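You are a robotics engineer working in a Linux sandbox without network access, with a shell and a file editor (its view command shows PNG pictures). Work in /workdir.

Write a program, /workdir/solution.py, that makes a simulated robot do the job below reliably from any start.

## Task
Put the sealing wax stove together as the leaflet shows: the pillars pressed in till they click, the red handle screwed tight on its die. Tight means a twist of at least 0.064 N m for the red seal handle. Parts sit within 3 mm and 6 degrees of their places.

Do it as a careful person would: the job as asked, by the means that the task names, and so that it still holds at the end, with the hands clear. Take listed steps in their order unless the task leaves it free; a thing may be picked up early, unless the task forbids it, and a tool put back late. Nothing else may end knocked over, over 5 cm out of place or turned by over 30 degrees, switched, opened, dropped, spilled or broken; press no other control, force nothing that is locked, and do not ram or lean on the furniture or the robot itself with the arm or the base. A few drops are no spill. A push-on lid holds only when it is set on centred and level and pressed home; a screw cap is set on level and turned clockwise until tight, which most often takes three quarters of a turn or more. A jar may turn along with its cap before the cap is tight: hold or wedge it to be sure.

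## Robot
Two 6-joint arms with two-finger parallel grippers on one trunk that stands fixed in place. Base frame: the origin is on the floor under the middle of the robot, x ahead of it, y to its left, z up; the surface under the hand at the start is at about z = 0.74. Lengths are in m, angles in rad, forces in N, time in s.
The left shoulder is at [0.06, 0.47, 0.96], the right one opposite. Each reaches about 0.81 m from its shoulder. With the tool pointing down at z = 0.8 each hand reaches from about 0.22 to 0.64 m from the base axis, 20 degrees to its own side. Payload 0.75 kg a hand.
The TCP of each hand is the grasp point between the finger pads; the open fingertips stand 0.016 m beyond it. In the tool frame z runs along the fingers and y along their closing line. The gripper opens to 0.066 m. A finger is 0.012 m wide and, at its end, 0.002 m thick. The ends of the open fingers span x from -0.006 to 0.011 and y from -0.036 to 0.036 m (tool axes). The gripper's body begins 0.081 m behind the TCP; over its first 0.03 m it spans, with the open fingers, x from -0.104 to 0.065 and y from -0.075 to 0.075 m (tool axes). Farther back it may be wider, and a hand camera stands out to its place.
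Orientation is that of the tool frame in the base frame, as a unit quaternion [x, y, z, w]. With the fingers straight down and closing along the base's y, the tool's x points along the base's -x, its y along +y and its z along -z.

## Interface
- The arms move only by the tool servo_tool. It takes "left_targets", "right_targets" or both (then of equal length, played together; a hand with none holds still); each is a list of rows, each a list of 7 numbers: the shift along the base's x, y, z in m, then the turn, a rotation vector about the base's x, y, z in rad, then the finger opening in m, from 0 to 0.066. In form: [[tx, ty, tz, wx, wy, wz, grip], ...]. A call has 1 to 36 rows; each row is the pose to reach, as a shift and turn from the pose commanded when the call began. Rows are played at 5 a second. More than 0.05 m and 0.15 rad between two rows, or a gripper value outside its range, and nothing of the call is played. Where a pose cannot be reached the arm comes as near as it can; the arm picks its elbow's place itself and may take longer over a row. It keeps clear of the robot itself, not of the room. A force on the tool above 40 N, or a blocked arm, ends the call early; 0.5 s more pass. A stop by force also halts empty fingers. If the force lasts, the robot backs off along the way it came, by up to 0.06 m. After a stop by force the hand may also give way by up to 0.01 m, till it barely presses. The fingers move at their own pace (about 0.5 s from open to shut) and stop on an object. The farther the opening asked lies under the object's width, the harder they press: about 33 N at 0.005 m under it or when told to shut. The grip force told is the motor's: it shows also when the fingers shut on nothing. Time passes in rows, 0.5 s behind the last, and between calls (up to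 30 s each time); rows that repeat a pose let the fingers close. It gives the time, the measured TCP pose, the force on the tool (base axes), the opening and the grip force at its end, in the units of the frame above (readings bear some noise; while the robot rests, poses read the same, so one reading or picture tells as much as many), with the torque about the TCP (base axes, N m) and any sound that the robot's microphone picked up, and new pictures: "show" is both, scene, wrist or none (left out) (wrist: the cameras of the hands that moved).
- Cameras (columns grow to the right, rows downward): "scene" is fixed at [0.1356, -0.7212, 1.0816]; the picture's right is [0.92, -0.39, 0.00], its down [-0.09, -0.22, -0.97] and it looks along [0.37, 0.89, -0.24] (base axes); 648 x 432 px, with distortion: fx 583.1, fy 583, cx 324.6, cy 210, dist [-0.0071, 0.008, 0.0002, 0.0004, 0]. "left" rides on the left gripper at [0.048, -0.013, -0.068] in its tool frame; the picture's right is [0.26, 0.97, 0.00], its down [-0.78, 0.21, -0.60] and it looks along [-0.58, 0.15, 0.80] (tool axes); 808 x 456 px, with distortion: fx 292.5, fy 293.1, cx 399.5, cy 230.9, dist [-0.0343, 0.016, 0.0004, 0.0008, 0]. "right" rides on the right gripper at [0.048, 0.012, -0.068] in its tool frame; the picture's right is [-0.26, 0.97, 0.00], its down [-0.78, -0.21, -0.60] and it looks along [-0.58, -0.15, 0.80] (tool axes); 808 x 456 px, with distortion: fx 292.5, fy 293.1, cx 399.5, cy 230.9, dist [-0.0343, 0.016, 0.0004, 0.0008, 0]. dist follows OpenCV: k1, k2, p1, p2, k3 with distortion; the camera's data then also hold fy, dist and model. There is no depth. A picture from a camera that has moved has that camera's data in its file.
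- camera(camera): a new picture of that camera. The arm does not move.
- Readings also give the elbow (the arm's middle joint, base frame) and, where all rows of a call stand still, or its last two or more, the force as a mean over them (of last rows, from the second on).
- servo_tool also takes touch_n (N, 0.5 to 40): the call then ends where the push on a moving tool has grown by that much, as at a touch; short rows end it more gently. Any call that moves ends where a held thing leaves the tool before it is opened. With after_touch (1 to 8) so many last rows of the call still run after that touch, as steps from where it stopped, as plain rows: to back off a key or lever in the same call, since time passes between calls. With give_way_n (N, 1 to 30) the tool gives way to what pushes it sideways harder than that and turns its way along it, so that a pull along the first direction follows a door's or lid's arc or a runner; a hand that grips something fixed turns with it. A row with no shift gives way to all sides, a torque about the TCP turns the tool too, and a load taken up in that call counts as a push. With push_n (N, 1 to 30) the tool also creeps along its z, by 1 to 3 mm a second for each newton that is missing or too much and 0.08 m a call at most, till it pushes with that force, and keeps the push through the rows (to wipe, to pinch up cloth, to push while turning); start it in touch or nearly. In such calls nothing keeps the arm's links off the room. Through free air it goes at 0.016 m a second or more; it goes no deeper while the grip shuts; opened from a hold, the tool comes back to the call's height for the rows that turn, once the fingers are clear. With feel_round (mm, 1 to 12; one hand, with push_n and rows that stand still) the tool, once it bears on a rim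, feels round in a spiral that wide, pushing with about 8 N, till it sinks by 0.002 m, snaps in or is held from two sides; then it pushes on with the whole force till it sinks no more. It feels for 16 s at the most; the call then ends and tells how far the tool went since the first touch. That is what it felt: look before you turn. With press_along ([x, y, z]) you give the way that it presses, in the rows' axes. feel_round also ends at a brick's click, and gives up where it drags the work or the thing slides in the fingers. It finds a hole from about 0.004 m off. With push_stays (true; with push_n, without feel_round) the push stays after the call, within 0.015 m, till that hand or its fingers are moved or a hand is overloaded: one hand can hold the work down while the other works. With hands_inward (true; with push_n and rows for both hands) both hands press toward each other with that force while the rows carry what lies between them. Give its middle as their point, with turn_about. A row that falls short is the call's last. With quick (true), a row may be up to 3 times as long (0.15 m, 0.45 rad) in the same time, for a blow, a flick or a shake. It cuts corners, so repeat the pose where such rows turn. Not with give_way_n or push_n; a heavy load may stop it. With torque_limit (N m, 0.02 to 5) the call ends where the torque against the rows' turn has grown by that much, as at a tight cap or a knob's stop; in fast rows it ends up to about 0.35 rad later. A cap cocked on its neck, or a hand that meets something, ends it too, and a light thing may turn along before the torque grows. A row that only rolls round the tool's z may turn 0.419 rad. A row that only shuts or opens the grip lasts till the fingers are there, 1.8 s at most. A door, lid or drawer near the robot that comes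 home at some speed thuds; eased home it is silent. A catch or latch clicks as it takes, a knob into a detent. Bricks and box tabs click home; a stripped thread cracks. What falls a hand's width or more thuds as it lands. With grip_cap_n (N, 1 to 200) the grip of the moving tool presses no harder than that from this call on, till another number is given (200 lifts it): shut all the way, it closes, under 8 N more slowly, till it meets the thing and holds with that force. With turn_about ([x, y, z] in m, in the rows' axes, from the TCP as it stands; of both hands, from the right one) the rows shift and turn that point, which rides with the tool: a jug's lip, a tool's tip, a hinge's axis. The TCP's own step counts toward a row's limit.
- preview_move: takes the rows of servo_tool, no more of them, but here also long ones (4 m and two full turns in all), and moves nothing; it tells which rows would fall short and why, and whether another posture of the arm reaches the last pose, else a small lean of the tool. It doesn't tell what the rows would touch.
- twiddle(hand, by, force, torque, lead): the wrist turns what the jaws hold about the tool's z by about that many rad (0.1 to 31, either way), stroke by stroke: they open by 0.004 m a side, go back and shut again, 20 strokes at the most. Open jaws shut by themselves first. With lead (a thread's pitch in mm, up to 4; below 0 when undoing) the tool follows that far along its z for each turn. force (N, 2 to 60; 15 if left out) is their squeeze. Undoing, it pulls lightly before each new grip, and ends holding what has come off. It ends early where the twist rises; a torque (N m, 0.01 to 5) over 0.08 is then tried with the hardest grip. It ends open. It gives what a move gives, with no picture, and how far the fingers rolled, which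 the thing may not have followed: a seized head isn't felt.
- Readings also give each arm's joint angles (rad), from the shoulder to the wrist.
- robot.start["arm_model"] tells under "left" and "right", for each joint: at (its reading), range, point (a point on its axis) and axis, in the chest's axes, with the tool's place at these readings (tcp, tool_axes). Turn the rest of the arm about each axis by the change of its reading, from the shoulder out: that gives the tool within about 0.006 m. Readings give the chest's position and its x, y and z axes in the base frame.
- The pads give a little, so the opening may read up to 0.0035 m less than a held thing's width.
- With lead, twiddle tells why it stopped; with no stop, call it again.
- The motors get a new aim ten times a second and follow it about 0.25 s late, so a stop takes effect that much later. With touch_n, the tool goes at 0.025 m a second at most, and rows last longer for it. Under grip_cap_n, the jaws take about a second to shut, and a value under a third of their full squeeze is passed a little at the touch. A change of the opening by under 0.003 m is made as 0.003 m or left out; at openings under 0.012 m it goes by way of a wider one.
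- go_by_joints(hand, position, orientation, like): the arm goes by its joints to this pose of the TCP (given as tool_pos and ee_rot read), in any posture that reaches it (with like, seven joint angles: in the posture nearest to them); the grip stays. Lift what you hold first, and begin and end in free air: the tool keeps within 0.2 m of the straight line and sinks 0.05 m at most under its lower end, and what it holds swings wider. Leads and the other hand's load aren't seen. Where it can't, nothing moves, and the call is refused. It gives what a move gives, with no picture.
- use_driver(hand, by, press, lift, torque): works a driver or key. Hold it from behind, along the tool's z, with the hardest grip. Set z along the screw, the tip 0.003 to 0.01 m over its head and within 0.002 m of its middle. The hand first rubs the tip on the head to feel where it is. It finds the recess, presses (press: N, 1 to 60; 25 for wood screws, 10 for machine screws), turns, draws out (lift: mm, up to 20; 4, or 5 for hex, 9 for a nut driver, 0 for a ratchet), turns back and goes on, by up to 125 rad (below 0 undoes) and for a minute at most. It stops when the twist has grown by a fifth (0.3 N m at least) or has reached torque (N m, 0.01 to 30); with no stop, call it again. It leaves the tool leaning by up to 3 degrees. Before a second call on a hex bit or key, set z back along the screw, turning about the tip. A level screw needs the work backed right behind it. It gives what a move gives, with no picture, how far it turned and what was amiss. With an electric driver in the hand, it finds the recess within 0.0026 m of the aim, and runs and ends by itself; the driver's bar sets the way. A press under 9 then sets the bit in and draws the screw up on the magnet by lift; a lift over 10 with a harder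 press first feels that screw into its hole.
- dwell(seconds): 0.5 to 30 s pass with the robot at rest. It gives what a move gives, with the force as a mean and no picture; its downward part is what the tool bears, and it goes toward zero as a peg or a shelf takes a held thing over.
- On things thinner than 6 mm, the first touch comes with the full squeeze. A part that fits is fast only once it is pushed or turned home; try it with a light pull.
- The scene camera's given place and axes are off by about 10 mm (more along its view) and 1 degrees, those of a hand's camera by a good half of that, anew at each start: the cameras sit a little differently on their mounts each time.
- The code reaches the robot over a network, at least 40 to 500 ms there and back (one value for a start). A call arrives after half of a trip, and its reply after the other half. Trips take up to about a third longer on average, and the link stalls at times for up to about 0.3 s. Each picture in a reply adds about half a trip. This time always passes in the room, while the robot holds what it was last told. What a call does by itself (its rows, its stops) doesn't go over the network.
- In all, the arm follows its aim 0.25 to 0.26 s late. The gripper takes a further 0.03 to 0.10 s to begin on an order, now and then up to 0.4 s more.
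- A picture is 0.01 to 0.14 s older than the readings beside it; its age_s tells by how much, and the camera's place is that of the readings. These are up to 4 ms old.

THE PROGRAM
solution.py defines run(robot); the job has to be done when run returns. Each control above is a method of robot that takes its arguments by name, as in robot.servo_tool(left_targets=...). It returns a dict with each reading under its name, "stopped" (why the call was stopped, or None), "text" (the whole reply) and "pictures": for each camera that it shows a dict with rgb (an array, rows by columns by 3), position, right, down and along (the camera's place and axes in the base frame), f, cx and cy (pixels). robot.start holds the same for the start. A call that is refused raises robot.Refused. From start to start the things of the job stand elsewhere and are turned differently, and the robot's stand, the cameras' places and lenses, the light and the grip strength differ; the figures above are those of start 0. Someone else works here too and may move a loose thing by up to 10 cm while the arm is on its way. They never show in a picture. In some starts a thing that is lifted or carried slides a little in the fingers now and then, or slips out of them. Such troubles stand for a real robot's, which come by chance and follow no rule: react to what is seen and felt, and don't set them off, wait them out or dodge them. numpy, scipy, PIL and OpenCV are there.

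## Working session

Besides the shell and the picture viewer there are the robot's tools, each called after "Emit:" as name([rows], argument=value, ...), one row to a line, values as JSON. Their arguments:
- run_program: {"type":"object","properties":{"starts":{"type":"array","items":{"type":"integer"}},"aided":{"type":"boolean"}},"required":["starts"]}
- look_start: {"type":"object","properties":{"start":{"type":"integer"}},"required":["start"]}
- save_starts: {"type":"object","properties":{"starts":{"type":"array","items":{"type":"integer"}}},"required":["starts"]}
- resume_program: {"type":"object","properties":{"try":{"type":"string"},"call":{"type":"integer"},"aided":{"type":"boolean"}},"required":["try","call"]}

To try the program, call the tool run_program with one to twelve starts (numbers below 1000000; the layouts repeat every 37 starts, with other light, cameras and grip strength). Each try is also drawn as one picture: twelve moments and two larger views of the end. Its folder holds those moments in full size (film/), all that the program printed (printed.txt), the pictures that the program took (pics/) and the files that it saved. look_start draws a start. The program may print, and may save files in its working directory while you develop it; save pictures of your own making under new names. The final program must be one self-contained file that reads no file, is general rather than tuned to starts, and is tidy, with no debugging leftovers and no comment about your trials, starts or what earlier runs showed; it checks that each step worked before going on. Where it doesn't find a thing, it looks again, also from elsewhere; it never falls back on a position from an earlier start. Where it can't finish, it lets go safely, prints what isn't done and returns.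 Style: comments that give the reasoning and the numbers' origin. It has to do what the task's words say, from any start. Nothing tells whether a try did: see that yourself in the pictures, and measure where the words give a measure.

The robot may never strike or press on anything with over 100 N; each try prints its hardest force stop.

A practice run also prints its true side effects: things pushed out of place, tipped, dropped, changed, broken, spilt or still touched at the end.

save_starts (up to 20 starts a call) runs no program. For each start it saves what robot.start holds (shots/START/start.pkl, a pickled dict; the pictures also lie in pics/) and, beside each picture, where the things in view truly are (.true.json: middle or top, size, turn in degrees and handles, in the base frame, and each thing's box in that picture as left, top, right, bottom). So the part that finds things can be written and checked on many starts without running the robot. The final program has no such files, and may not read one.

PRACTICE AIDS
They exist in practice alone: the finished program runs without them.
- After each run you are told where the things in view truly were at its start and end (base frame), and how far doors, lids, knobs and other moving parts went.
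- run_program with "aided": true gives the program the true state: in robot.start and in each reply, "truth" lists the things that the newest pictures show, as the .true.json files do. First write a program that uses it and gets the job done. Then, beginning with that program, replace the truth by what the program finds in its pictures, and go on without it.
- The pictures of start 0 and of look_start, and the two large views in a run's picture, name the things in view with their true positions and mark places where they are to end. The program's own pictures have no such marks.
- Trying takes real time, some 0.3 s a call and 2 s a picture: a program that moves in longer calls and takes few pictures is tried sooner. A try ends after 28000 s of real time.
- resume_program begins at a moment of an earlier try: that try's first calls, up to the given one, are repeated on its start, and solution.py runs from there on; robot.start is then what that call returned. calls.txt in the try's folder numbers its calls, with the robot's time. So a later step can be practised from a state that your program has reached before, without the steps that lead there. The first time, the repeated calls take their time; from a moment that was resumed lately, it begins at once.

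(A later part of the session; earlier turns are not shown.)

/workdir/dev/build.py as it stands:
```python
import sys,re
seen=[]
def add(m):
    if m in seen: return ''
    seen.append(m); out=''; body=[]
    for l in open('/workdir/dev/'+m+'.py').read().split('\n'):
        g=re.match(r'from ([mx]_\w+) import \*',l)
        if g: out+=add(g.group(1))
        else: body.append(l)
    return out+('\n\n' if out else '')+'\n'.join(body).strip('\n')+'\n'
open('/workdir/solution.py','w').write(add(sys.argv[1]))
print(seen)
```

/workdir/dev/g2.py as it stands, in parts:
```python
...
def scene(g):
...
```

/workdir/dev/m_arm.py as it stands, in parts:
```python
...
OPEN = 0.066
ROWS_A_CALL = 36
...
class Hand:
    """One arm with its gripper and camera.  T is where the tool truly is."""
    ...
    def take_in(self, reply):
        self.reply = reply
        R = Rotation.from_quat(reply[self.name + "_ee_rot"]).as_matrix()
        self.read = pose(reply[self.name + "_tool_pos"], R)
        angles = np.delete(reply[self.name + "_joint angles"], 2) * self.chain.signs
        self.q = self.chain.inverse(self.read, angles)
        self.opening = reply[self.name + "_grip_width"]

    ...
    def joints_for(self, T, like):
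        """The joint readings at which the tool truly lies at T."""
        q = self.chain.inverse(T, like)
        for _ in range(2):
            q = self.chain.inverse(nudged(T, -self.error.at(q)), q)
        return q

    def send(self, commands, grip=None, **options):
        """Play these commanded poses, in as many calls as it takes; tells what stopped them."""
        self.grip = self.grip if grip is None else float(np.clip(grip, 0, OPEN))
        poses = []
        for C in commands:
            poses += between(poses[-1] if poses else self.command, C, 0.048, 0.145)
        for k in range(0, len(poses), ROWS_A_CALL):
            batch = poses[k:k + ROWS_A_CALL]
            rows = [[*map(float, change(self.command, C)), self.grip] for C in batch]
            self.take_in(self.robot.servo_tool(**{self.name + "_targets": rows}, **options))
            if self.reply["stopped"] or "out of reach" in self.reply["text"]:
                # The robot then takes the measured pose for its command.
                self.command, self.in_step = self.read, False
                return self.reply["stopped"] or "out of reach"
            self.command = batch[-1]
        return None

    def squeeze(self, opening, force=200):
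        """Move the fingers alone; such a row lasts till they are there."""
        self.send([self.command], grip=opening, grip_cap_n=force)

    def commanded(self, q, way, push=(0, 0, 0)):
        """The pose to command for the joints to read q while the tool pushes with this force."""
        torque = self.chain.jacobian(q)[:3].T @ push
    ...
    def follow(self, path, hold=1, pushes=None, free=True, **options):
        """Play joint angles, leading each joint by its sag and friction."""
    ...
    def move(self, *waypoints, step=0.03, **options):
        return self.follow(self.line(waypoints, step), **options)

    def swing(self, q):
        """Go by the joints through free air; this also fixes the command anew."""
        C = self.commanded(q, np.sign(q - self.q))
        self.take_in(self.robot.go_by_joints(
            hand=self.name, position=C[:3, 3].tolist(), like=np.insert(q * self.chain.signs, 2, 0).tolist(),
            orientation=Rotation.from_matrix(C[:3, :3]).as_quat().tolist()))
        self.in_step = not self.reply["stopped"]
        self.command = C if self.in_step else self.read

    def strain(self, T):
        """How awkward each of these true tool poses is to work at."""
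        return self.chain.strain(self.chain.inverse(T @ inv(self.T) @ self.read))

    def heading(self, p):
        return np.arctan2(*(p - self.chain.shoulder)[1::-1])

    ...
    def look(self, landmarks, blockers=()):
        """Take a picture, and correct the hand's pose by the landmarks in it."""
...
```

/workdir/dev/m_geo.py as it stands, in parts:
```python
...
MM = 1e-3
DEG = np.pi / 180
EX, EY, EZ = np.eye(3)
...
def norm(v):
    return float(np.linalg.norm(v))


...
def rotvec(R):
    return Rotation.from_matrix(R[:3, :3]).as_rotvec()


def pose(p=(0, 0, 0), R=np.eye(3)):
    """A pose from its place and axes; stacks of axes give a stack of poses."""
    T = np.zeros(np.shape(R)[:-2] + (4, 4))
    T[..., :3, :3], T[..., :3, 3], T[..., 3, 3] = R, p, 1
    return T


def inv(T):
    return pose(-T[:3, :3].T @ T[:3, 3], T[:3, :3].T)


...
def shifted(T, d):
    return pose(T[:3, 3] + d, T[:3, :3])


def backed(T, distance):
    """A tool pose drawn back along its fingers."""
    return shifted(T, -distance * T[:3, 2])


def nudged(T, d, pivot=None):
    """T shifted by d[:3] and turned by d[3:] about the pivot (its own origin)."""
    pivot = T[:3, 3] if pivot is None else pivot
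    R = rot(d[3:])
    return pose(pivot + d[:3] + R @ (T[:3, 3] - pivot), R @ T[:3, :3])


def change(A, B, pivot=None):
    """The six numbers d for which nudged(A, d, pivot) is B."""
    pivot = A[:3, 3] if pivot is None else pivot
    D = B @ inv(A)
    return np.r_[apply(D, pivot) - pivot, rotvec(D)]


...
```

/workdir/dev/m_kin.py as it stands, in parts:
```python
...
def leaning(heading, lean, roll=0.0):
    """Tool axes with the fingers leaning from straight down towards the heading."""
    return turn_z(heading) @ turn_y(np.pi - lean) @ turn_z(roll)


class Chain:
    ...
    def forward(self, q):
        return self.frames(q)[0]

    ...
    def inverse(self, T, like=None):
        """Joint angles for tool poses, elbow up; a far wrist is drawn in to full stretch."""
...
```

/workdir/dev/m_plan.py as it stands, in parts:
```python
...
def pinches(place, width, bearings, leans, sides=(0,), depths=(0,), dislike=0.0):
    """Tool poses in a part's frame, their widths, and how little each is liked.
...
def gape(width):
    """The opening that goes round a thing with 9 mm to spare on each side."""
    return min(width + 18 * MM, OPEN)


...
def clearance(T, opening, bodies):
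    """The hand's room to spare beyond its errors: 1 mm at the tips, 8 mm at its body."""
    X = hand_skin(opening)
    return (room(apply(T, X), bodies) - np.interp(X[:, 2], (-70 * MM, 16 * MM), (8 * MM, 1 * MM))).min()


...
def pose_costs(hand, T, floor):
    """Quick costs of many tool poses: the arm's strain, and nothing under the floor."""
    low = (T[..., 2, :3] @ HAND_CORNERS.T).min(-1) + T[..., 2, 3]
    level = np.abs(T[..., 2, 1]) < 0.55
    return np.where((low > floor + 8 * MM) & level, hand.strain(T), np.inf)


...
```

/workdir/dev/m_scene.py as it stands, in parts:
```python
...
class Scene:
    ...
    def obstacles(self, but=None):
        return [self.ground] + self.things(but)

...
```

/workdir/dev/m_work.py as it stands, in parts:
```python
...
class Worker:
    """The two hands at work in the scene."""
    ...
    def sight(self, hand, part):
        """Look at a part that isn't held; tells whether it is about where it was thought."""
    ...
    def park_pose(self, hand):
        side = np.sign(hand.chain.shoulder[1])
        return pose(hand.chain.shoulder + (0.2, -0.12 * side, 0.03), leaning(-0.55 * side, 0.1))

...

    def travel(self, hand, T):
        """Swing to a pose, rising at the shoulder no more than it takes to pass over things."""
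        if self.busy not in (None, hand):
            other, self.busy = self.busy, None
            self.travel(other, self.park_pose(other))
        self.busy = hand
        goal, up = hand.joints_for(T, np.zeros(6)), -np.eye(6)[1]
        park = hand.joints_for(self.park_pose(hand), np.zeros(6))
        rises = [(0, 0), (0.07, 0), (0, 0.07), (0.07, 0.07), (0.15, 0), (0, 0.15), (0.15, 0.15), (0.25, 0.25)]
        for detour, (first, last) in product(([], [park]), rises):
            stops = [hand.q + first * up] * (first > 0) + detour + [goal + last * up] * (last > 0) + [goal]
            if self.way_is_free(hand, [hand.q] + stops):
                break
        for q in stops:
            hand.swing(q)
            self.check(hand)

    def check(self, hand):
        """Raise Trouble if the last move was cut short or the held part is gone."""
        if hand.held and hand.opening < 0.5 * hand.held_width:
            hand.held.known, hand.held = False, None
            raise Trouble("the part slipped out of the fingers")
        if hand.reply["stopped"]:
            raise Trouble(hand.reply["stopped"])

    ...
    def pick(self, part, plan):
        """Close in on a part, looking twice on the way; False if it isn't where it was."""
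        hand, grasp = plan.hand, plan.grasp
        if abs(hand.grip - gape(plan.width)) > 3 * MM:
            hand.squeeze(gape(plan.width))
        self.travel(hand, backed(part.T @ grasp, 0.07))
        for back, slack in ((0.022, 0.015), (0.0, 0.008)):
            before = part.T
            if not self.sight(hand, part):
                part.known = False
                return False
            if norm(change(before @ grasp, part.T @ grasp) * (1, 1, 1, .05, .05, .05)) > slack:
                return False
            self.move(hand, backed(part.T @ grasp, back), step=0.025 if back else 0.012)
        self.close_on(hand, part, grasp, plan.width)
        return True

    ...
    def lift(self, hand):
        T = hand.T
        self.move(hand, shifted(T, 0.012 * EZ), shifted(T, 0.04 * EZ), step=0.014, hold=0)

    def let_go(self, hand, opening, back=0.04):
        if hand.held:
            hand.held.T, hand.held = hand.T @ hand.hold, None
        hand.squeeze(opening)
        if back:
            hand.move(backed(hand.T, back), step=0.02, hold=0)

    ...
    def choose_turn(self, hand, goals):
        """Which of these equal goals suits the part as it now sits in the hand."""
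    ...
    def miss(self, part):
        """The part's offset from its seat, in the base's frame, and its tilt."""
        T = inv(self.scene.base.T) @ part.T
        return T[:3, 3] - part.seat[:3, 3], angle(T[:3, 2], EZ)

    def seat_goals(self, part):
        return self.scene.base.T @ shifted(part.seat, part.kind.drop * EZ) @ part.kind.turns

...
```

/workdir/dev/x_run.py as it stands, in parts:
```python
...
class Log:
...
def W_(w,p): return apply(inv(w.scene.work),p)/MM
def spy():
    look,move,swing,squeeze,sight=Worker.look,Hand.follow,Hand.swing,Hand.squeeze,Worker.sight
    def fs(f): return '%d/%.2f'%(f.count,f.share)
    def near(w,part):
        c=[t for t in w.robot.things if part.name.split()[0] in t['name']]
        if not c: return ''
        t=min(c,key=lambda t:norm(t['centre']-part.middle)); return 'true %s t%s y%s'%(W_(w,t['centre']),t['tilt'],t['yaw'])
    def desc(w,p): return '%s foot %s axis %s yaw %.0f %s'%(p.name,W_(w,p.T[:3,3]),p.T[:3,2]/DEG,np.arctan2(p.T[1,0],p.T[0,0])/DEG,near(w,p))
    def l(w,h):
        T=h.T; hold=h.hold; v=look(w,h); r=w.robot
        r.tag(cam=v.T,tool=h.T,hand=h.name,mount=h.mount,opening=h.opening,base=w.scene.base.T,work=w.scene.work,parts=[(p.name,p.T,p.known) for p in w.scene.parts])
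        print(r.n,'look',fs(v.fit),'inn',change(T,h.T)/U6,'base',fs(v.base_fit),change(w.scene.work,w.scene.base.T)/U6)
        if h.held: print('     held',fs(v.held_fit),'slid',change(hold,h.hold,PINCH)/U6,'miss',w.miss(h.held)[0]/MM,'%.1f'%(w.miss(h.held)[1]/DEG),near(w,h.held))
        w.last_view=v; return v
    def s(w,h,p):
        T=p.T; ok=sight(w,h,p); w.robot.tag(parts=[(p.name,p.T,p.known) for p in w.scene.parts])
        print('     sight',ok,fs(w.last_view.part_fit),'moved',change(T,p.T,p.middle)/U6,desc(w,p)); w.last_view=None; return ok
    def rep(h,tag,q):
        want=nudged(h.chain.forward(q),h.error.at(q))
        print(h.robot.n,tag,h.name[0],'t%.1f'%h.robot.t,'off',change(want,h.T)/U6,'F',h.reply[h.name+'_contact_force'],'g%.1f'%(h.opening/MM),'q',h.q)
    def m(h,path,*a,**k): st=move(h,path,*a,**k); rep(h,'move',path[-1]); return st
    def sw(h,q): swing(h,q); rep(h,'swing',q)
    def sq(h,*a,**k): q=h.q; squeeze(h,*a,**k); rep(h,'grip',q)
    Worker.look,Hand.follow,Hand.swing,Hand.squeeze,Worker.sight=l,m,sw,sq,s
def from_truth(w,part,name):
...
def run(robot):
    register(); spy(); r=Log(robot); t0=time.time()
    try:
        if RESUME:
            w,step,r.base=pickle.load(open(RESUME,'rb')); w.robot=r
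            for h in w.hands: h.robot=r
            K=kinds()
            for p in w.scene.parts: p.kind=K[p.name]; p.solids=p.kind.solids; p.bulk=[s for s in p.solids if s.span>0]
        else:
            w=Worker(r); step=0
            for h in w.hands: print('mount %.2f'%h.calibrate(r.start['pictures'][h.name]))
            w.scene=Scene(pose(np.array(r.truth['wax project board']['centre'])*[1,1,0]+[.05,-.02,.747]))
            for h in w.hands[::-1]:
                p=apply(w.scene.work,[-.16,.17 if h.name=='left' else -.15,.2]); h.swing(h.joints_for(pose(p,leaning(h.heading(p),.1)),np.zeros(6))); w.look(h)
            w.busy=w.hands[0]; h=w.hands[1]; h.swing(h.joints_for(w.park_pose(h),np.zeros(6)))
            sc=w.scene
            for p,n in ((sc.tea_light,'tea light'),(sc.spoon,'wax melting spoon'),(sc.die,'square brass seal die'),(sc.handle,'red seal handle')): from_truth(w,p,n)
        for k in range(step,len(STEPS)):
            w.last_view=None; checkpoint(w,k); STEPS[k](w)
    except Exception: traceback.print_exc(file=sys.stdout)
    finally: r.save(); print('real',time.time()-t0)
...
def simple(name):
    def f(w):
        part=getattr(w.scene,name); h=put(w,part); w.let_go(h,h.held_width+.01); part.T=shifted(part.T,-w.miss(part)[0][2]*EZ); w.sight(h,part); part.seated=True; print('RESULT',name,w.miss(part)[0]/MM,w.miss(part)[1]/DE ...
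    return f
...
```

```bash
cd /workdir; cat runs/009_start2/printed.txt | head -48 | cut -c1-190; tail -3 runs/009_start2/calls.txt; ls runs/009_start2 runs/009_start2/pics | head -40; sed -n '45,75p' runs/009_start5/printed.txt | cut -c1-170
```

```text
mount 0.94
mount 0.93
1 swing r t2.5 off [ 0.   0.9 -0.3  0.  -0.2  0.2] F [8.7, 11.4, 1.0] g66.1 q [ 0.9  0.3  1.6 -0.   1.2  0. ]
2 look 189/0.91 inn [-0.4 -2.3 -1.2 -0.8  0.4  1.3] base 481/0.81 [-0.   0.   0.1 -0.1  0.  -0.1]
3 swing l t5.0 off [-0.1 -0.5 -0.4 -0.1 -0.   0.2] F [9.1, -8.1, 0.2] g66.1 q [-0.8  0.1  1.8 -0.   1.1 -0. ]
4 look 243/0.86 inn [ 0.   2.9 -0.3  0.1  1.  -1.1] base 492/0.76 [-0.3 -0.   0.1 -0.   0.1 -0. ]
5 swing r t7.6 off [-0.2  0.8 -0.5 -0.1  0.2  0.2] F [6.7, 4.9, 1.7] g66.1 q [ 0.5 -0.5  2.3  0.   1.2  0. ]
6 swing l t9.2 off [-0.3 -0.3  0.1  0.1  0.  -0.2] F [5.5, -4.6, 1.1] g66.1 q [-0.6 -0.5  2.3  0.   1.2 -0. ]
7 swing r t11.3 off [-1.2  0.  -0.  -0.2 -0.2 -0.1] F [-7.2, -10.0, 2.5] g66.1 q [ 0.9  0.6  1.5 -0.   0.7  0. ]
8 look 98/0.98 inn [ 1.2 -0.2 -0.  -0.2 -0.1 -0. ] base 579/0.84 [ 0.1  0.3  0.6 -0.2  0.  -0. ]
handle (np.float64(0.744812661302318), 12)
--- step 0 call 8 t 11.3
plan die right 0.4435480573415208
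9 grip r t13.5 off [ 0.2  1.3 -0.2  0.2  0.1  0.1] F [-5.4, -7.2, 2.5] g42.2 q [ 0.9  0.6  1.5 -0.   0.7  0. ]
10 swing r t15.1 off [ 0.8 -1.3 -1.  -0.2  0.3 -0.3] F [11.7, 6.4, -5.8] g42.2 q [ 0.5  0.5  1.7  0.2  0.8 -0.8]
11 look 207/0.64 inn [-0.4 -0.5  0.3 -0.3 -0.2  0.2] base 143/0.88 [ 0.4 -0.2 -2.1 -0.3  0.   0. ]
     sight True 137/0.75 moved [ 0.6  0.9 -1.3 -0.7  0.6 -0.5] die foot [ -30.5 -228.2   -1.8] axis [ 0.6  0.7 57.3] yaw -25 true [ -31. -229.   13.] t0 y-25.0
12 move r t16.9 off [ 0.1  0.  -0.   0.  -0.  -0.1] F [-8.4, -5.4, 3.3] g42.2 q [ 0.5  0.6  1.7  0.2  0.7 -0.7]
13 look 151/0.79 inn [ 1.3 -0.5  0.1  0.1  0.1 -0.3] base 155/0.91 [ 0.4  0.8 -1.9 -0.3  0.   0.1]
     sight True 196/0.68 moved [-0.5 -0.5  1.5  0.6 -0.7 -0.2] die foot [ -30.9 -228.6   -0.3] axis [-0.1  0.1 57.3] yaw -26 true [ -31. -229.   13.] t0 y-25.0
14 move r t18.8 off [ 0.3 -1.   0.1  0.2  0.1  0.1] F [3.0, 1.9, 3.6] g42.2 q [ 0.5  0.6  1.7  0.3  0.6 -0.8]
15 grip r t19.9 off [-0.3  0.4 -0.2 -0.  -0.  -0. ] F [2.4, 0.8, 5.5] g23.2 q [ 0.5  0.6  1.7  0.3  0.6 -0.8]
16 move r t21.3 off [ 0.  -0.9 -3.2 -0.3  0.2  0.1] F [0.5, 0.4, -8.8] g23.2 q [ 0.5  0.6  1.7  0.2  0.7 -0.7]
17 look 183/0.80 inn [-0. -0. -0.  0.  0.  0.] base 65/0.97 [-0.  -0.2 -0.6  0.1  0.   0.1]
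     held 168/0.78 slid [-0.7  0.  -0.  -0.   0.1 -0.2] miss [  -5.8 -158.8   29.6] 0.7 true [ -31. -229.   50.] t0 y-25.0
18 swing r t22.9 off [-0.9 -0.4  0.3 -0.3  0.2  0.2] F [2.9, 1.6, -8.9] g23.2 q [ 0.5  0.5  1.7  0.2  0.7 -0.7]
19 swing r t24.8 off [-2.2  0.8 -1.1 -0.2  0.3 -0.1] F [-14.1, -13.5, 0.3] g23.2 q [ 0.7  0.9  1.   0.2  1.1 -0.9]
20 look 39/0.95 inn [-0.6  0.4 -0.   0.1  0.1  0.1] base 652/0.81 [-0.1  1.   0.6 -0.2  0.  -0.1]
     held 168/0.65 slid [ 0.1 -0.1 -0.1  0.5 -0.1  0.3] miss [-2.5 -0.4 32.4] 0.4 true [-28. -70.  54.] t0 y0.0
21 move r t26.6 off [-0.5 -0.3 -0.9 -0.1 -0.1 -0.2] F [-11.6, -11.4, 2.3] g23.2 q [ 0.7  1.   0.9  0.2  1.1 -0.9]
22 look 41/0.91 inn [-0.1 -0.1 -0.5  0.   0.  -0. ] base 751/0.75 [-0.3  1.   0.6 -0.1 -0.  -0. ]
     held 156/0.67 slid [ 0.  -0.1 -0.   0.6 -0.1  0. ] miss [-0.2 -0.3 13.9] 0.6 true [-25. -70.  35.] t0 y0.0
23 move r t29.1 off [ 0.1 -0.1 -0.2 -0.1 -0.1 -0.3] F [-1.3, 0.0, 2.4] g23.2 q [ 0.7  1.   0.9  0.2  1.1 -0.9]
24 look 41/0.78 inn [-0.1  0.  -0.1  0.   0.  -0. ] base 790/0.72 [-0.2  1.2  0.4 -0.1 -0.1 -0.1]
     held 115/0.54 slid [-0.4 -0.1  0.6 -0.1 -0.5 -0. ] miss [0.2 0.3 4.8] 0.4 true [-25. -70.  27.] t1 y0.0
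25 grip r t30.8 off [-0.1 -0.2 -1.1 -0.1  0.1  0.2] F [5.3, 3.9, 2.1] g33.1 q [ 0.7  1.   0.9  0.2  1.1 -0.9]
26 move r t32.2 off [ 1.1  0.6  5.2  0.1 -0.3 -0. ] F [16.9, 15.5, -4.4] g33.1 q [ 0.7  0.9  1.   0.2  1.1 -0.9]
27 look 169/0.98 inn [-0.4  0.  -0.3 -0.   0.   0. ] base 759/0.75 [-0.3  0.9  0.3 -0.1  0.  -0.1]
     sight True 121/0.66 moved [-0.2 -0.7 -0.5 -3.9 -0.1  0.4] die foot [-25.3 -69.7   8.1] axis [-0.1  3.6 57.2] yaw 0 true [-25. -70.  21.] t0 y0.0
RESULT die [ 0.1 -0.7 -0.4] 3.4559663306137756
--- step 1 call 27 t 32.2
plan handle left 0.5645613282084709
28 grip l t34.0 off [-1.8  2.3 -1.6  0.2  0.2  0.3] F [-0.5, 0.6, -2.8] g44.1 q [-0.6 -0.5  2.3  0.   1.2 -0. ]
29 swing r t36.6 off [-0.9  0.1 -0.5  0.3  0.1  0.1] F [6.4, 4.6, 1.6] g33.1 q [ 0.5 -0.5  2.3  0.   1.2  0. ]
Traceback (most recent call last):
  File "solution.py", line 1546, in run
    w.last_view=None; checkpoint(w,k); STEPS[k](w)
                                       ~~~~~~~~^^^
27 32.5 s camera
28 34.0 s servo_tool
29 36.6 s go_by_joints
runs/009_start2:
calls.txt
ck_008.pkl
ck_027.pkl
film
film.png
log.pkl
pics
printed.txt
solution.py

runs/009_start2/pics:
000_left.json
000_left.png
000_right.json
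000_right.png
000_scene.json
000_scene.png
002_right.json
002_right.png
004_left.json
004_left.png
010_right.json
010_right.png
013_right.json
013_right.png
016_right.json
016_right.png
020_right.json
020_right.png
024_right.json
024_right.png
026_right.json
026_right.png
029_right.json
029_right.png
032_right.json
032_right.png
30 look 171/0.88 inn [ 0.4 -1.8 -0.4  0.2  0.1 -0.4] base 167/0.82 [ 0.4  0.5  1.4  0.5  0.2 -0.2]
     sight True 145/0.64 moved [ 1.5 -1.9 -0.1  1.4  0.2  2. ] handle foot [ 100.9 -124.     9.9] axis [ -7.8 -56.    9.2] yaw -101 true [  96. -156.   12.] t83 y152.0
31 move r t39.4 off [-0.1  1.8  0.5  0.   0.2  0. ] F [-16.1, -4.9, 4.1] g44.3 q [0.3 1.  1.1 0.9 0.9 1.4]
32 look 117/0.74 inn [-0.   0.1 -0.1  0.   0.1 -0.1] base 201/0.84 [ 0.8  0.2  2.2  0.5  0.3 -0.3]
     sight True 218/0.59 moved [ 0.4  0.   0.5 -0.8  0.3  0.4] handle foot [ 101.  -124.1    9.9] axis [ -7.4 -55.9  10.1] yaw -101 true [  96. -156.   12.] t83 y152.0
33 move r t41.2 off [ 1.5  0.6  0.2 -0.  -0.2  0.1] F [-15.7, -5.5, 4.5] g44.3 q [0.3 1.1 1.  0.9 0.9 1.5]
34 grip r t42.4 off [ 1.4  0.  -0.3 -0.2 -0.  -0.1] F [-18.6, -6.3, 4.7] g26.1 q [0.3 1.1 1.  0.9 0.9 1.5]
35 move r t44.0 off [ 0.   0.1  0.5 -0.1 -0.1  0.1] F [19.1, 7.2, -8.8] g25.9 q [0.3 1.  1.  0.8 1.  1.5]
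36 look 83/0.86 inn [ 0.3 -0.6  0.3 -0.1 -0.1 -0. ] base 263/0.85 [ 0.4 -0.   0.2  0.3  0.1 -0.2]
     held 195/0.77 slid [-1.3 -0.2  3.3  0.5  2.1 -0.5] miss [128.4 -52.6  23.8] 81.5 true [  99. -156.   53.] t83 y139.0
37 swing r t45.7 off [-0.   0.5  1.5  0.3 -0.1  0.2] F [10.6, 3.1, -6.7] g25.9 q [0.3 0.9 1.  0.8 1.  1.5]
Traceback (most recent call last):
  File "solution.py", line 1546, in run
    w.last_view=None; checkpoint(w,k); STEPS[k](w)
                                       ~~~~~~~~^^^
  File "solution.py", line 1566, in handle
    part=w.scene.handle; h=put(w,part)
                           ~~~^^^^^^^^
  File "solution.py", line 1553, in put
    h=plan.hand; w.lift(h); w.look(h); w.lower_in(h,part); return h
                                       ~~~~~~~~~~^^^^^^^^
  File "solution.py", line 1402, in lower_in
    self.travel(hand, over(25))
    ~~~~~~~~~~~^^^^^^^^^^^^^^^^
  File "solution.py", line 1308, in travel
    hand.swing(q)
    ~~~~~~~~~~^^^
  File "solution.py", line 1514, in sw
    def sw(h,q): swing(h,q); rep(h,'swing',q)
                 ~~~~~^^^^^
  File "solution.py", line 981, in swing
```

```bash
cd /workdir/dev; python - <<'EOF'
s=open('m_arm.py').read()
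a=s.index('    def send(self'); b=s.index('    def squeeze(')
s=s[:a]+'''    def send(self, commands, grip=None, **options):
        """Play these commanded poses, in as many calls as it takes; tells what stopped them."""
        self.grip = self.grip if grip is None else float(np.clip(grip, 0, OPEN))
        queue = list(commands)
        while queue:
            # A row may be 0.05 m and 0.15 rad long; a rotation vector folds over at half a turn.
            rows = [np.zeros(6)]
            while queue and len(rows) <= ROWS_A_CALL and norm(rows[-1][3:]) < 2.6:
                step = change(self.command, queue[0]) - rows[-1]
                parts = np.ceil(max(norm(step[:3]) / 0.0495, norm(step[3:]) / 0.149, 1))
                rows.append(rows[-1] + step / parts)
                if parts == 1:
                    queue.pop(0)
            targets = [row.tolist() + [self.grip] for row in rows[1:]]
            self.take_in(self.robot.servo_tool(**{self.name + "_targets": targets}, **options))
            if self.reply["stopped"] or "out of reach" in self.reply["text"]:
                # The robot then takes the measured pose for its command.
                self.command, self.in_step = self.read, False
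                return self.reply["stopped"] or "out of reach"
            self.command = nudged(self.command, rows[-1])
        return None

'''+s[b:]
a=s.index('    def swing(self'); b=s.index('    def strain(')
s=s[:a]+'''    def swing(self, stops, **options):
        """Go through free air from one set of joint angles to the next, at a brisk pace."""
        path = []
        for a, b in zip([self.q] + stops, stops):
            poses = [self.chain.forward(q) for q in np.linspace(a, b, 5)]
            pace = max(max(norm(d[:3]) / 0.044, norm(d[3:]) / 0.125) for d in map(change, poses, poses[1:]))
            path += list(np.linspace(a, b, 2 + int(max(4 * pace, np.abs(b - a).max() / 0.15)))[1:])
        stopped = self.follow(path, **options)
        if not stopped and not self.in_step:
            self.fix_command()
        return stopped

    def fix_command(self):
        """Rows count from the command, which isn't told; going by the joints sets it outright."""
        C = self.command
        try:
            self.take_in(self.robot.go_by_joints(
                hand=self.name, position=C[:3, 3].tolist(), like=np.insert(self.q * self.chain.signs, 2, 0).tolist(),
                orientation=Rotation.from_matrix(C[:3, :3]).as_quat().tolist()))
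            self.in_step = not self.reply["stopped"]
        except self.robot.Refused:
            pass

'''+s[b:]
open('m_arm.py','w').write(s)
s=open('m_work.py').read()
s=s.replace("def travel(self, hand, T):","def travel(self, hand, T, grip=None):")
s=s.replace('''        for q in stops:
            hand.swing(q)
            self.check(hand)
''','''        hand.swing(stops, grip=grip)
        self.check(hand)
''')
s=s.replace('''        if abs(hand.grip - gape(plan.width)) > 3 * MM:
            hand.squeeze(gape(plan.width))
        self.travel(hand, backed(part.T @ grasp, 0.07))
''','''        self.travel(hand, backed(part.T @ grasp, 0.07), gape(plan.width))
''')
open('m_work.py','w').write(s)
s=open('x_run.py').read()
s=s.replace("    def sw(h,q): swing(h,q); rep(h,'swing',q)\n","").replace("Worker.look,Hand.follow,Hand.swing,Hand.squeeze,Worker.sight=l,m,sw,sq,s","Worker.look,Hand.follow,Hand.squeeze,Worker.sight=l,m,sq,s")
s=s.replace("h.swing(h.joints_for(pose(p,leaning(h.heading(p),.1)),np.zeros(6)))","h.swing([h.joints_for(pose(p,leaning(h.heading(p),.1)),np.zeros(6))])").replace("h.swing(h.joints_for(w.park_pose(h),np.zeros(6)))","h.swing([h.joints_for(w.park_pose(h),np.zeros(6))])")
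open('x_run.py','w').write(s)
EOF
cat > x_6.py <<'EOF'
from x_run import *
RESUME=None
def tr(w,h,tag):
    t=w.robot.truth['red seal handle']; d=w.robot.truth['square brass seal die']; b=w.robot.truth['walnut stove base']
    print('   >>',tag,'handle',W_(w,t['centre']),t['tilt'],t['yaw'],'die',W_(w,d['centre']),d['tilt'],d['yaw'],'base',W_(w,b['centre']),b['yaw'],'torque',h.reply[h.name+'_torque'],'lag',np.round((h.q-h.chain.inverse(h.command,h.q))*1e3),h.reply[h.name+'_finger_force'])
def about(w,T,a):
    c=(w.scene.base.T@w.scene.handle.seat); return nudged(T,np.r_[0,0,0,a*c[:3,2]],c[:3,3])
def handle(w):
    part=w.scene.handle
    plan=w.plan(part,part.T,w.seat_goals(part)); w.pick(part,plan)
    h=plan.hand; w.lift(h); w.look(h)
    kind,base,aim=part.kind,w.scene.base,np.zeros(3)
    seat=part.seat@kind.turns[(w.choose_turn(h,w.seat_goals(part))+2)%24]
    over=lambda z: base.T@shifted(seat,aim+(kind.entry+z*MM)*EZ)@inv(h.hold)
    w.travel(h,over(25)); w.look(h); w.move(h,over(5),step=.01); w.look(h)
    for k in range(4):
        w.move(h,over(3),over(-5),step=.003,free=False); w.look(h); off,_=w.miss(part); tr(w,h,'peck')
        if off[2]<kind.entry-.0012: break
        aim=aim-.7*off*(1,1,0)
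    T=over(-6); bodies=w.scene.obstacles(part); a=0
    while a<3 and np.isfinite(h.strain(about(w,T,-a-.1))) and clearance(about(w,T,-a-.1),.035,bodies)>0: a+=.1
    print('first stroke',a); w.T1=T; w.a1=a
    for b in np.linspace(0,a,4)[1:]:
        h.move(about(w,T,-b),step=.025,free=False); tr(w,h,'turn')
    w.look(h); w.let_go(h,.036,.02); w.sight(h,part); tr(w,h,'released')
def plan_strokes(w):
    part=w.scene.handle; bodies=w.scene.obstacles(part); best=(-1,)
    for h in w.hands:
        for lean in range(0,55,5):
            G=pinches((0,0,53),26.4,range(-720,0,5),[lean])[0][:72]
            P=w.scene.base.T@shifted(part.seat,.004*EZ)@G; c=pose_costs(h,P,w.scene.floor); q=h.chain.inverse(P)
            ok=[c[k]<5 and clearance(P[k],.035,bodies)>0 for k in range(72)]
            for k in range(72):
                n=0
                while n<71 and ok[(k-n)%72] and ok[(k-n-1)%72] and np.abs(q[(k-n)%72]-q[(k-n-1)%72]).max()<.3: n+=1
                if n*5-lean*1.5>best[0]: best=(n*5-lean*1.5,h,lean,n*5,P[k])
    print('strokes',best[1].name,best[2:4]); return best[1],best[4],best[3]*DEG
def screw(w):
    h,T,a=plan_strokes(w); part=w.scene.handle; a=min(a,2.6)
    w.travel(h,backed(T,.05),.036); w.sight(h,part); h,T,a=plan_strokes(w); a=min(a,2.6); w.move(h,T,step=.015); limit=.1
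    for k in range(16):
        h.squeeze(0); tr(w,h,'shut')
        st=h.move(*[about(w,T,-b) for b in np.linspace(0,a,12)[1:]],step=.03,free=False,torque_limit=limit,hold=0); tr(w,h,'stroke limit %.2f'%limit)
        done=np.dot(rotvec(h.T[:3,:3]@T[:3,:3].T),-EZ); print('   turned',done/DEG)
        if st: limit*=1.5
        h.squeeze(.036); tr(w,h,'open')
        if limit>1.2 or 'crack' in h.reply.get('heard',''): break
        h.move(*[about(w,T,-b) for b in np.linspace(done,0,8)],step=.035)
        if k%4==3: w.sight(h,part)
    w.move(h,backed(h.T,.05)); w.sight(h,part)
STEPS=[simple('die'),handle,screw]
EOF
python build.py x_6
```

```text
['x_6', 'x_run', 'm_work', 'm_scene', 'm_plan', 'm_arm', 'm_kin', 'm_fit', 'm_model', 'm_view', 'm_geo']
```

Emit:
run_program(starts=[2,5], aided=true)

```text
start 2: the program ran to its end; ended at 53 s after 36 calls; force stops 0; side effects: none; picture: runs/010_start2/film.png
truly, at the start (base frame, m): tea light middle [0.334, 0.283, 0.757], turned -111.0 degrees; copper hob plate middle [0.365, 0.14, 0.761], turned -90.0 degrees; wax melting spoon middle [0.387, -0.244, 0.754], turned 64.0 degrees; square brass seal die middle [0.474, -0.199, 0.76], turned -25.0 degrees; brass pillar middle [0.425, 0.24, 0.78], turned 90.0 degrees; brass pillar middle [0.425, 0.3, 0.78], turned 90.0 degrees; brass pillar middle [0.495, 0.24, 0.78], turned 90.0 degrees; brass pillar middle [0.495, 0.3, 0.78], turned 90.0 degrees; red seal handle middle [0.387, -0.019, 0.759], turned 67.0 degrees; wax project board middle [0.455, 0.05, 0.75], turned -90.0 degrees; walnut stove base middle [0.505, 0.03, 0.784], turned -90.0 degrees
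truly, at the end (base frame, m): tea light middle [0.334, 0.283, 0.757], turned -111.0 degrees; copper hob plate middle [0.365, 0.14, 0.761], turned -90.0 degrees; wax melting spoon middle [0.387, -0.244, 0.754], turned 64.0 degrees; square brass seal die middle [0.48, -0.04, 0.768], turned -1.0 degrees; brass pillar middle [0.425, 0.24, 0.78], turned 90.0 degrees; brass pillar middle [0.425, 0.3, 0.78], turned 90.0 degrees; brass pillar middle [0.495, 0.24, 0.78], turned 90.0 degrees; brass pillar middle [0.495, 0.3, 0.78], turned 90.0 degrees; red seal handle middle [0.387, -0.019, 0.759], turned 69.0 degrees; wax project board middle [0.455, 0.05, 0.75], turned -90.0 degrees; walnut stove base middle [0.505, 0.03, 0.784], turned -90.0 degrees
 -0.5] g33.1 q [ 0.7  1.   1.   0.2  1.  -0.9]
26 move r t36.7 off [-0.3  1.7  2.2 -0.  -0.4  0.3] F [16.0, 15.3, -3.8] g33.1 q [ 0.7  0.9  1.   0.2  1.1 -0.9]
27 look 44/0.97 inn [-0.2 -0.3 -0.2 -0.1  0.   0.1] base 791/0.76 [ 0.3  0.4  0.6 -0.1 -0.1  0. ]
     sight True 139/0.71 moved [ 0.9 -0.3  1.1 -0.1  0.5 -1. ] die foot [-24.5 -70.    9.2] axis [-0.4  0.1 57.3] yaw -1 true [-25. -70.  21.] t0 y-1.0
RESULT die [ 0.1 -0.5  0.5] 0.2948133985975717
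--- step 1 call 27 t 36.7
28 move r t40.5 off [ 0.5 -1.  -0.9  0.1  0.2 -0.1] F [7.5, 4.8, 1.9] g33.1 q [ 0.5 -0.5  2.3  0.   1.2  0. ]
29 move l t45.5 off [15.  22.6 21.3 -4.6  2.3  8.4] F [-3.3, 11.7, 4.5] g44.1 q [-1.3  0.7  1.4  0.9  1.1  1.1]
30 look 139/0.82 inn [ 1.1 -0.8  0.1  0.5 -0.4  0.1] base 139/0.93 [ 0.3  0.1  0.3  0.1 -0.2  0. ]
     sight True 150/0.78 moved [-0.5 -0.4  0.6 -0.   1.2 -0. ] handle foot [-85.  -47.8   8.3] axis [-56.6  -1.9   8.9] yaw -180 true [-118.  -49.   12.] t83 y69.0
31 move l t47.2 off [-17.9  18.3  52.8  -4.4   0.4   7.9] F [-2.2, 6.7, 4.7] g44.1 q [-1.3  0.7  1.4  0.9  1.1  1.1]
32 look 132/0.82 inn [-0.1  0.1 -0.  -0.   0.   0.1] base 139/0.94 [ 0.4  0.   0.2  0.1 -0.2  0. ]
     sight True 153/0.78 moved [ 0.  -0.1 -0.1  0.  -0.  -0. ] handle foot [-84.9 -47.9   8.2] axis [-56.6  -1.9   8.9] yaw -180 true [-118.  -49.   12.] t83 y69.0
33 move l t48.9 off [-28.1  10.1  67.2  -4.6   0.1   6.1] F [-3.4, 12.3, 5.8] g44.1 q [-1.3  0.8  1.4  0.9  1.   1.1]
34 grip l t50.0 off [ 2.  -1.9  0.7 -0.7 -0.5  0.1] F [-1.9, 7.5, 3.8] g0.0 q [-1.3  0.8  1.4  1.   1.   1.1]
35 grip l t51.6 off [ 0.5  0.2  0.3 -0.1 -0.1  0.3] F [0.1, -1.2, 0.5] g44.5 q [-1.3  0.8  1.4  1.   1.   1.1]
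36 move l t53.0 off [ 4.5 -3.7  7.3 -1.5 -0.5  0. ] F [3.3, -15.4, -5.4] g44.5 q [-1.4  0.7  1.4  0.9  1.1  1.1]
Traceback (most recent call last):
  File "solution.py", line 1561, in run
    w.last_view=None; checkpoint(w,k); STEPS[k](w)
                                       ~~~~~~~~^^^
  File "solution.py", line 1587, in handle
    plan=w.plan(part,part.T,w.seat_goals(part)); w.pick(part,plan)
                                                 ~~~~~~^^^^^^^^^^^
  File "solution.py", line 1360, in pick
    self.close_on(hand, part, grasp, plan.width)
    ~~~~~~~~~~~~~^^^^^^^^^^^^^^^^^^^^^^^^^^^^^^^
  File "solution.py", line 1369, in close_on
    raise Trouble("the fingers shut to %.1f mm on the %s" % (found / MM, part.name))
sol.Trouble: the fingers shut to 0.0 mm on the handle
real 90.22148966789246

start 5: the program ran to its end; ended at 329 s after 142 calls; force stops 0; side effects: none; picture: runs/010_start5/film.png
truly, at the start (base frame, m): tea light middle [0.301, 0.262, 0.757], turned -123.0 degrees; copper hob plate middle [0.365, 0.14, 0.761], turned -90.0 degrees; wax melting spoon middle [0.335, -0.137, 0.754], turned -40.0 degrees; square brass seal die middle [0.393, -0.042, 0.76], turned 50.0 degrees; brass pillar middle [0.425, 0.24, 0.78], turned 90.0 degrees; brass pillar middle [0.425, 0.3, 0.78], turned 90.0 degrees; brass pillar middle [0.495, 0.24, 0.78], turned 90.0 degrees; brass pillar middle [0.495, 0.3, 0.78], turned 90.0 degrees; red seal handle middle [0.602, -0.126, 0.759], turned 149.0 degrees; wax project board middle [0.455, 0.05, 0.75], turned -90.0 degrees; walnut stove base middle [0.505, 0.03, 0.784], turned -90.0 degrees
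truly, at the end (base frame, m): tea light middle [0.301, 0.262, 0.757], turned -123.0 degrees; copper hob plate middle [0.365, 0.14, 0.761], turned -90.0 degrees; wax melting spoon middle [0.335, -0.137, 0.754], turned -40.0 degrees; square brass seal die middle [0.486, -0.037, 0.771], turned 43.0 degrees; brass pillar middle [0.425, 0.24, 0.78], turned 90.0 degrees; brass pillar middle [0.425, 0.3, 0.78], turned 90.0 degrees; brass pillar middle [0.495, 0.24, 0.78], turned 90.0 degrees; brass pillar middle [0.495, 0.3, 0.78], turned 90.0 degrees; red seal handle middle [0.524, -0.037, 0.778], turned -87.0 degrees; walnut stove base middle [0.509, 0.034, 0.784], turned -89.0 degrees; wax project board middle [0.455, 0.05, 0.75], turned -90.0 degrees; wax stove leaflet middle [0.793, 0.105, 0.873], turned -102.0 degrees
[ 19. -67.  31.] 79 -87.0 die [-19. -67.  24.] 79 43.0 base [ 4.  4. 37.] -89.0 torque [-0.15, 0.27, 0.04] lag [ -2.  -7.  46.   2. -27.  -3.] 26.1
131 move r t303.8 off [ -2.4  -3.1 -12.8  -1.2   0.7  -0.3] F [8.5, 9.2, -4.3] g0.0 q [ 0.9  1.2  0.3 -0.2  1.7  1.5]
   >> stroke limit 0.23 handle [ 19. -67.  31.] 79 -87.0 die [-19. -67.  24.] 79 43.0 base [ 4.  4. 37.] -89.0 torque [-0.24, 0.1, -0.04] lag [ -0.  -1.  80.  -1. -31.   6.] 25.7
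   turned 149.2388558750785
132 grip r t304.9 off [ 1.6  1.9 13.1  0.7 -0.8  0. ] F [-3.1, -3.3, 1.8] g36.0 q [ 0.9  1.2  0.2 -0.2  1.7  1.5]
   >> open handle [ 19. -67.  31.] 79 -87.0 die [-19. -67.  24.] 79 43.0 base [ 4.  4. 37.] -89.0 torque [0.16, -0.01, 0.02] lag [  1.  -6.  46.  -4. -12.   3.] 0.0
134 move r t311.1 off [-0.3 -0.8  0.1  0.3 -0.4 -0.1] F [6.5, 5.2, 1.9] g36.0 q [ 0.8  1.   0.6  0.1  1.4 -1.2]
135 grip r t312.3 off [ 0.  -0.  -0.1 -0.  -0.  -0. ] F [-5.2, -5.3, 0.5] g0.0 q [ 0.8  1.   0.6  0.1  1.4 -1.2]
   >> shut handle [ 19. -67.  31.] 79 -87.0 die [-19. -67.  24.] 79 43.0 base [ 4.  4. 37.] -89.0 torque [0.2, -0.13, -0.01] lag [ -0.  -7.  48.  -3. -28.  -2.] 26.1
136 move r t318.8 off [-2.5 -2.6 -5.8 -1.   0.5 -0.2] F [-4.1, -4.5, 0.8] g0.0 q [ 0.9  1.2  0.3 -0.2  1.7  1.5]
   >> stroke limit 0.23 handle [ 19. -67.  31.] 79 -87.0 die [-19. -67.  24.] 79 43.0 base [ 4.  4. 37.] -89.0 torque [0.14, -0.01, 0.04] lag [  1.  -8.  71.  -1. -20.   4.] 25.7
   turned 149.19157199648325
137 grip r t319.9 off [ 1.9  1.3  5.1  0.7 -0.6 -0.3] F [-3.1, -3.9, 2.0] g36.0 q [ 0.9  1.2  0.3 -0.2  1.7  1.5]
   >> open handle [ 19. -67.  31.] 79 -87.0 die [-19. -67.  24.] 79 43.0 base [ 4.  4. 37.] -89.0 torque [0.27, -0.15, 0.0] lag [ -0. -17.  72.  -1. -27.   9.] 0.0
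139 move r t326.3 off [-1.4 -1.1  0.4  0.6 -0.4 -0.2] F [-9.0, -8.1, -0.5] g36.0 q [ 0.7  1.   0.6  0.1  1.4 -1.2]
140 look 147/0.86 inn [ 0.2 -0.1 -0.  -0.1 -0.1 -0.1] base 473/0.59 [ 3.6  5.6 -0.4 -0.1 -0.2  1. ]
     sight False 246/0.24 moved [ 0. -0.  0.  0.  0.  0.] handle foot [-22.3 -68.5  28.9] axis [-1.3 -1.7 57.3] yaw -36 true [ 19. -67.  31.] t79 y-87.0
141 move r t328.4 off [-1.3 -0.6  2.1  0.6 -0.6 -0.2] F [-0.2, 0.9, -5.6] g36.0 q [ 0.7  0.9  0.6  0.1  1.5 -1.2]
142 look 188/0.82 inn [ 0.4 -0.2  1.3  0.1  0.   0. ] base 481/0.65 [ 3.8  5.1 -0.4 -0.1 -0.2  1. ]
     sight False 179/0.28 moved [ 0. -0.  0.  0.  0.  0.] handle foot [-22.3 -68.5  28.9] axis [-1.3 -1.7 57.3] yaw -36 true [ 19. -67.  31.] t79 y-87.0
real 623.1292929649353
```

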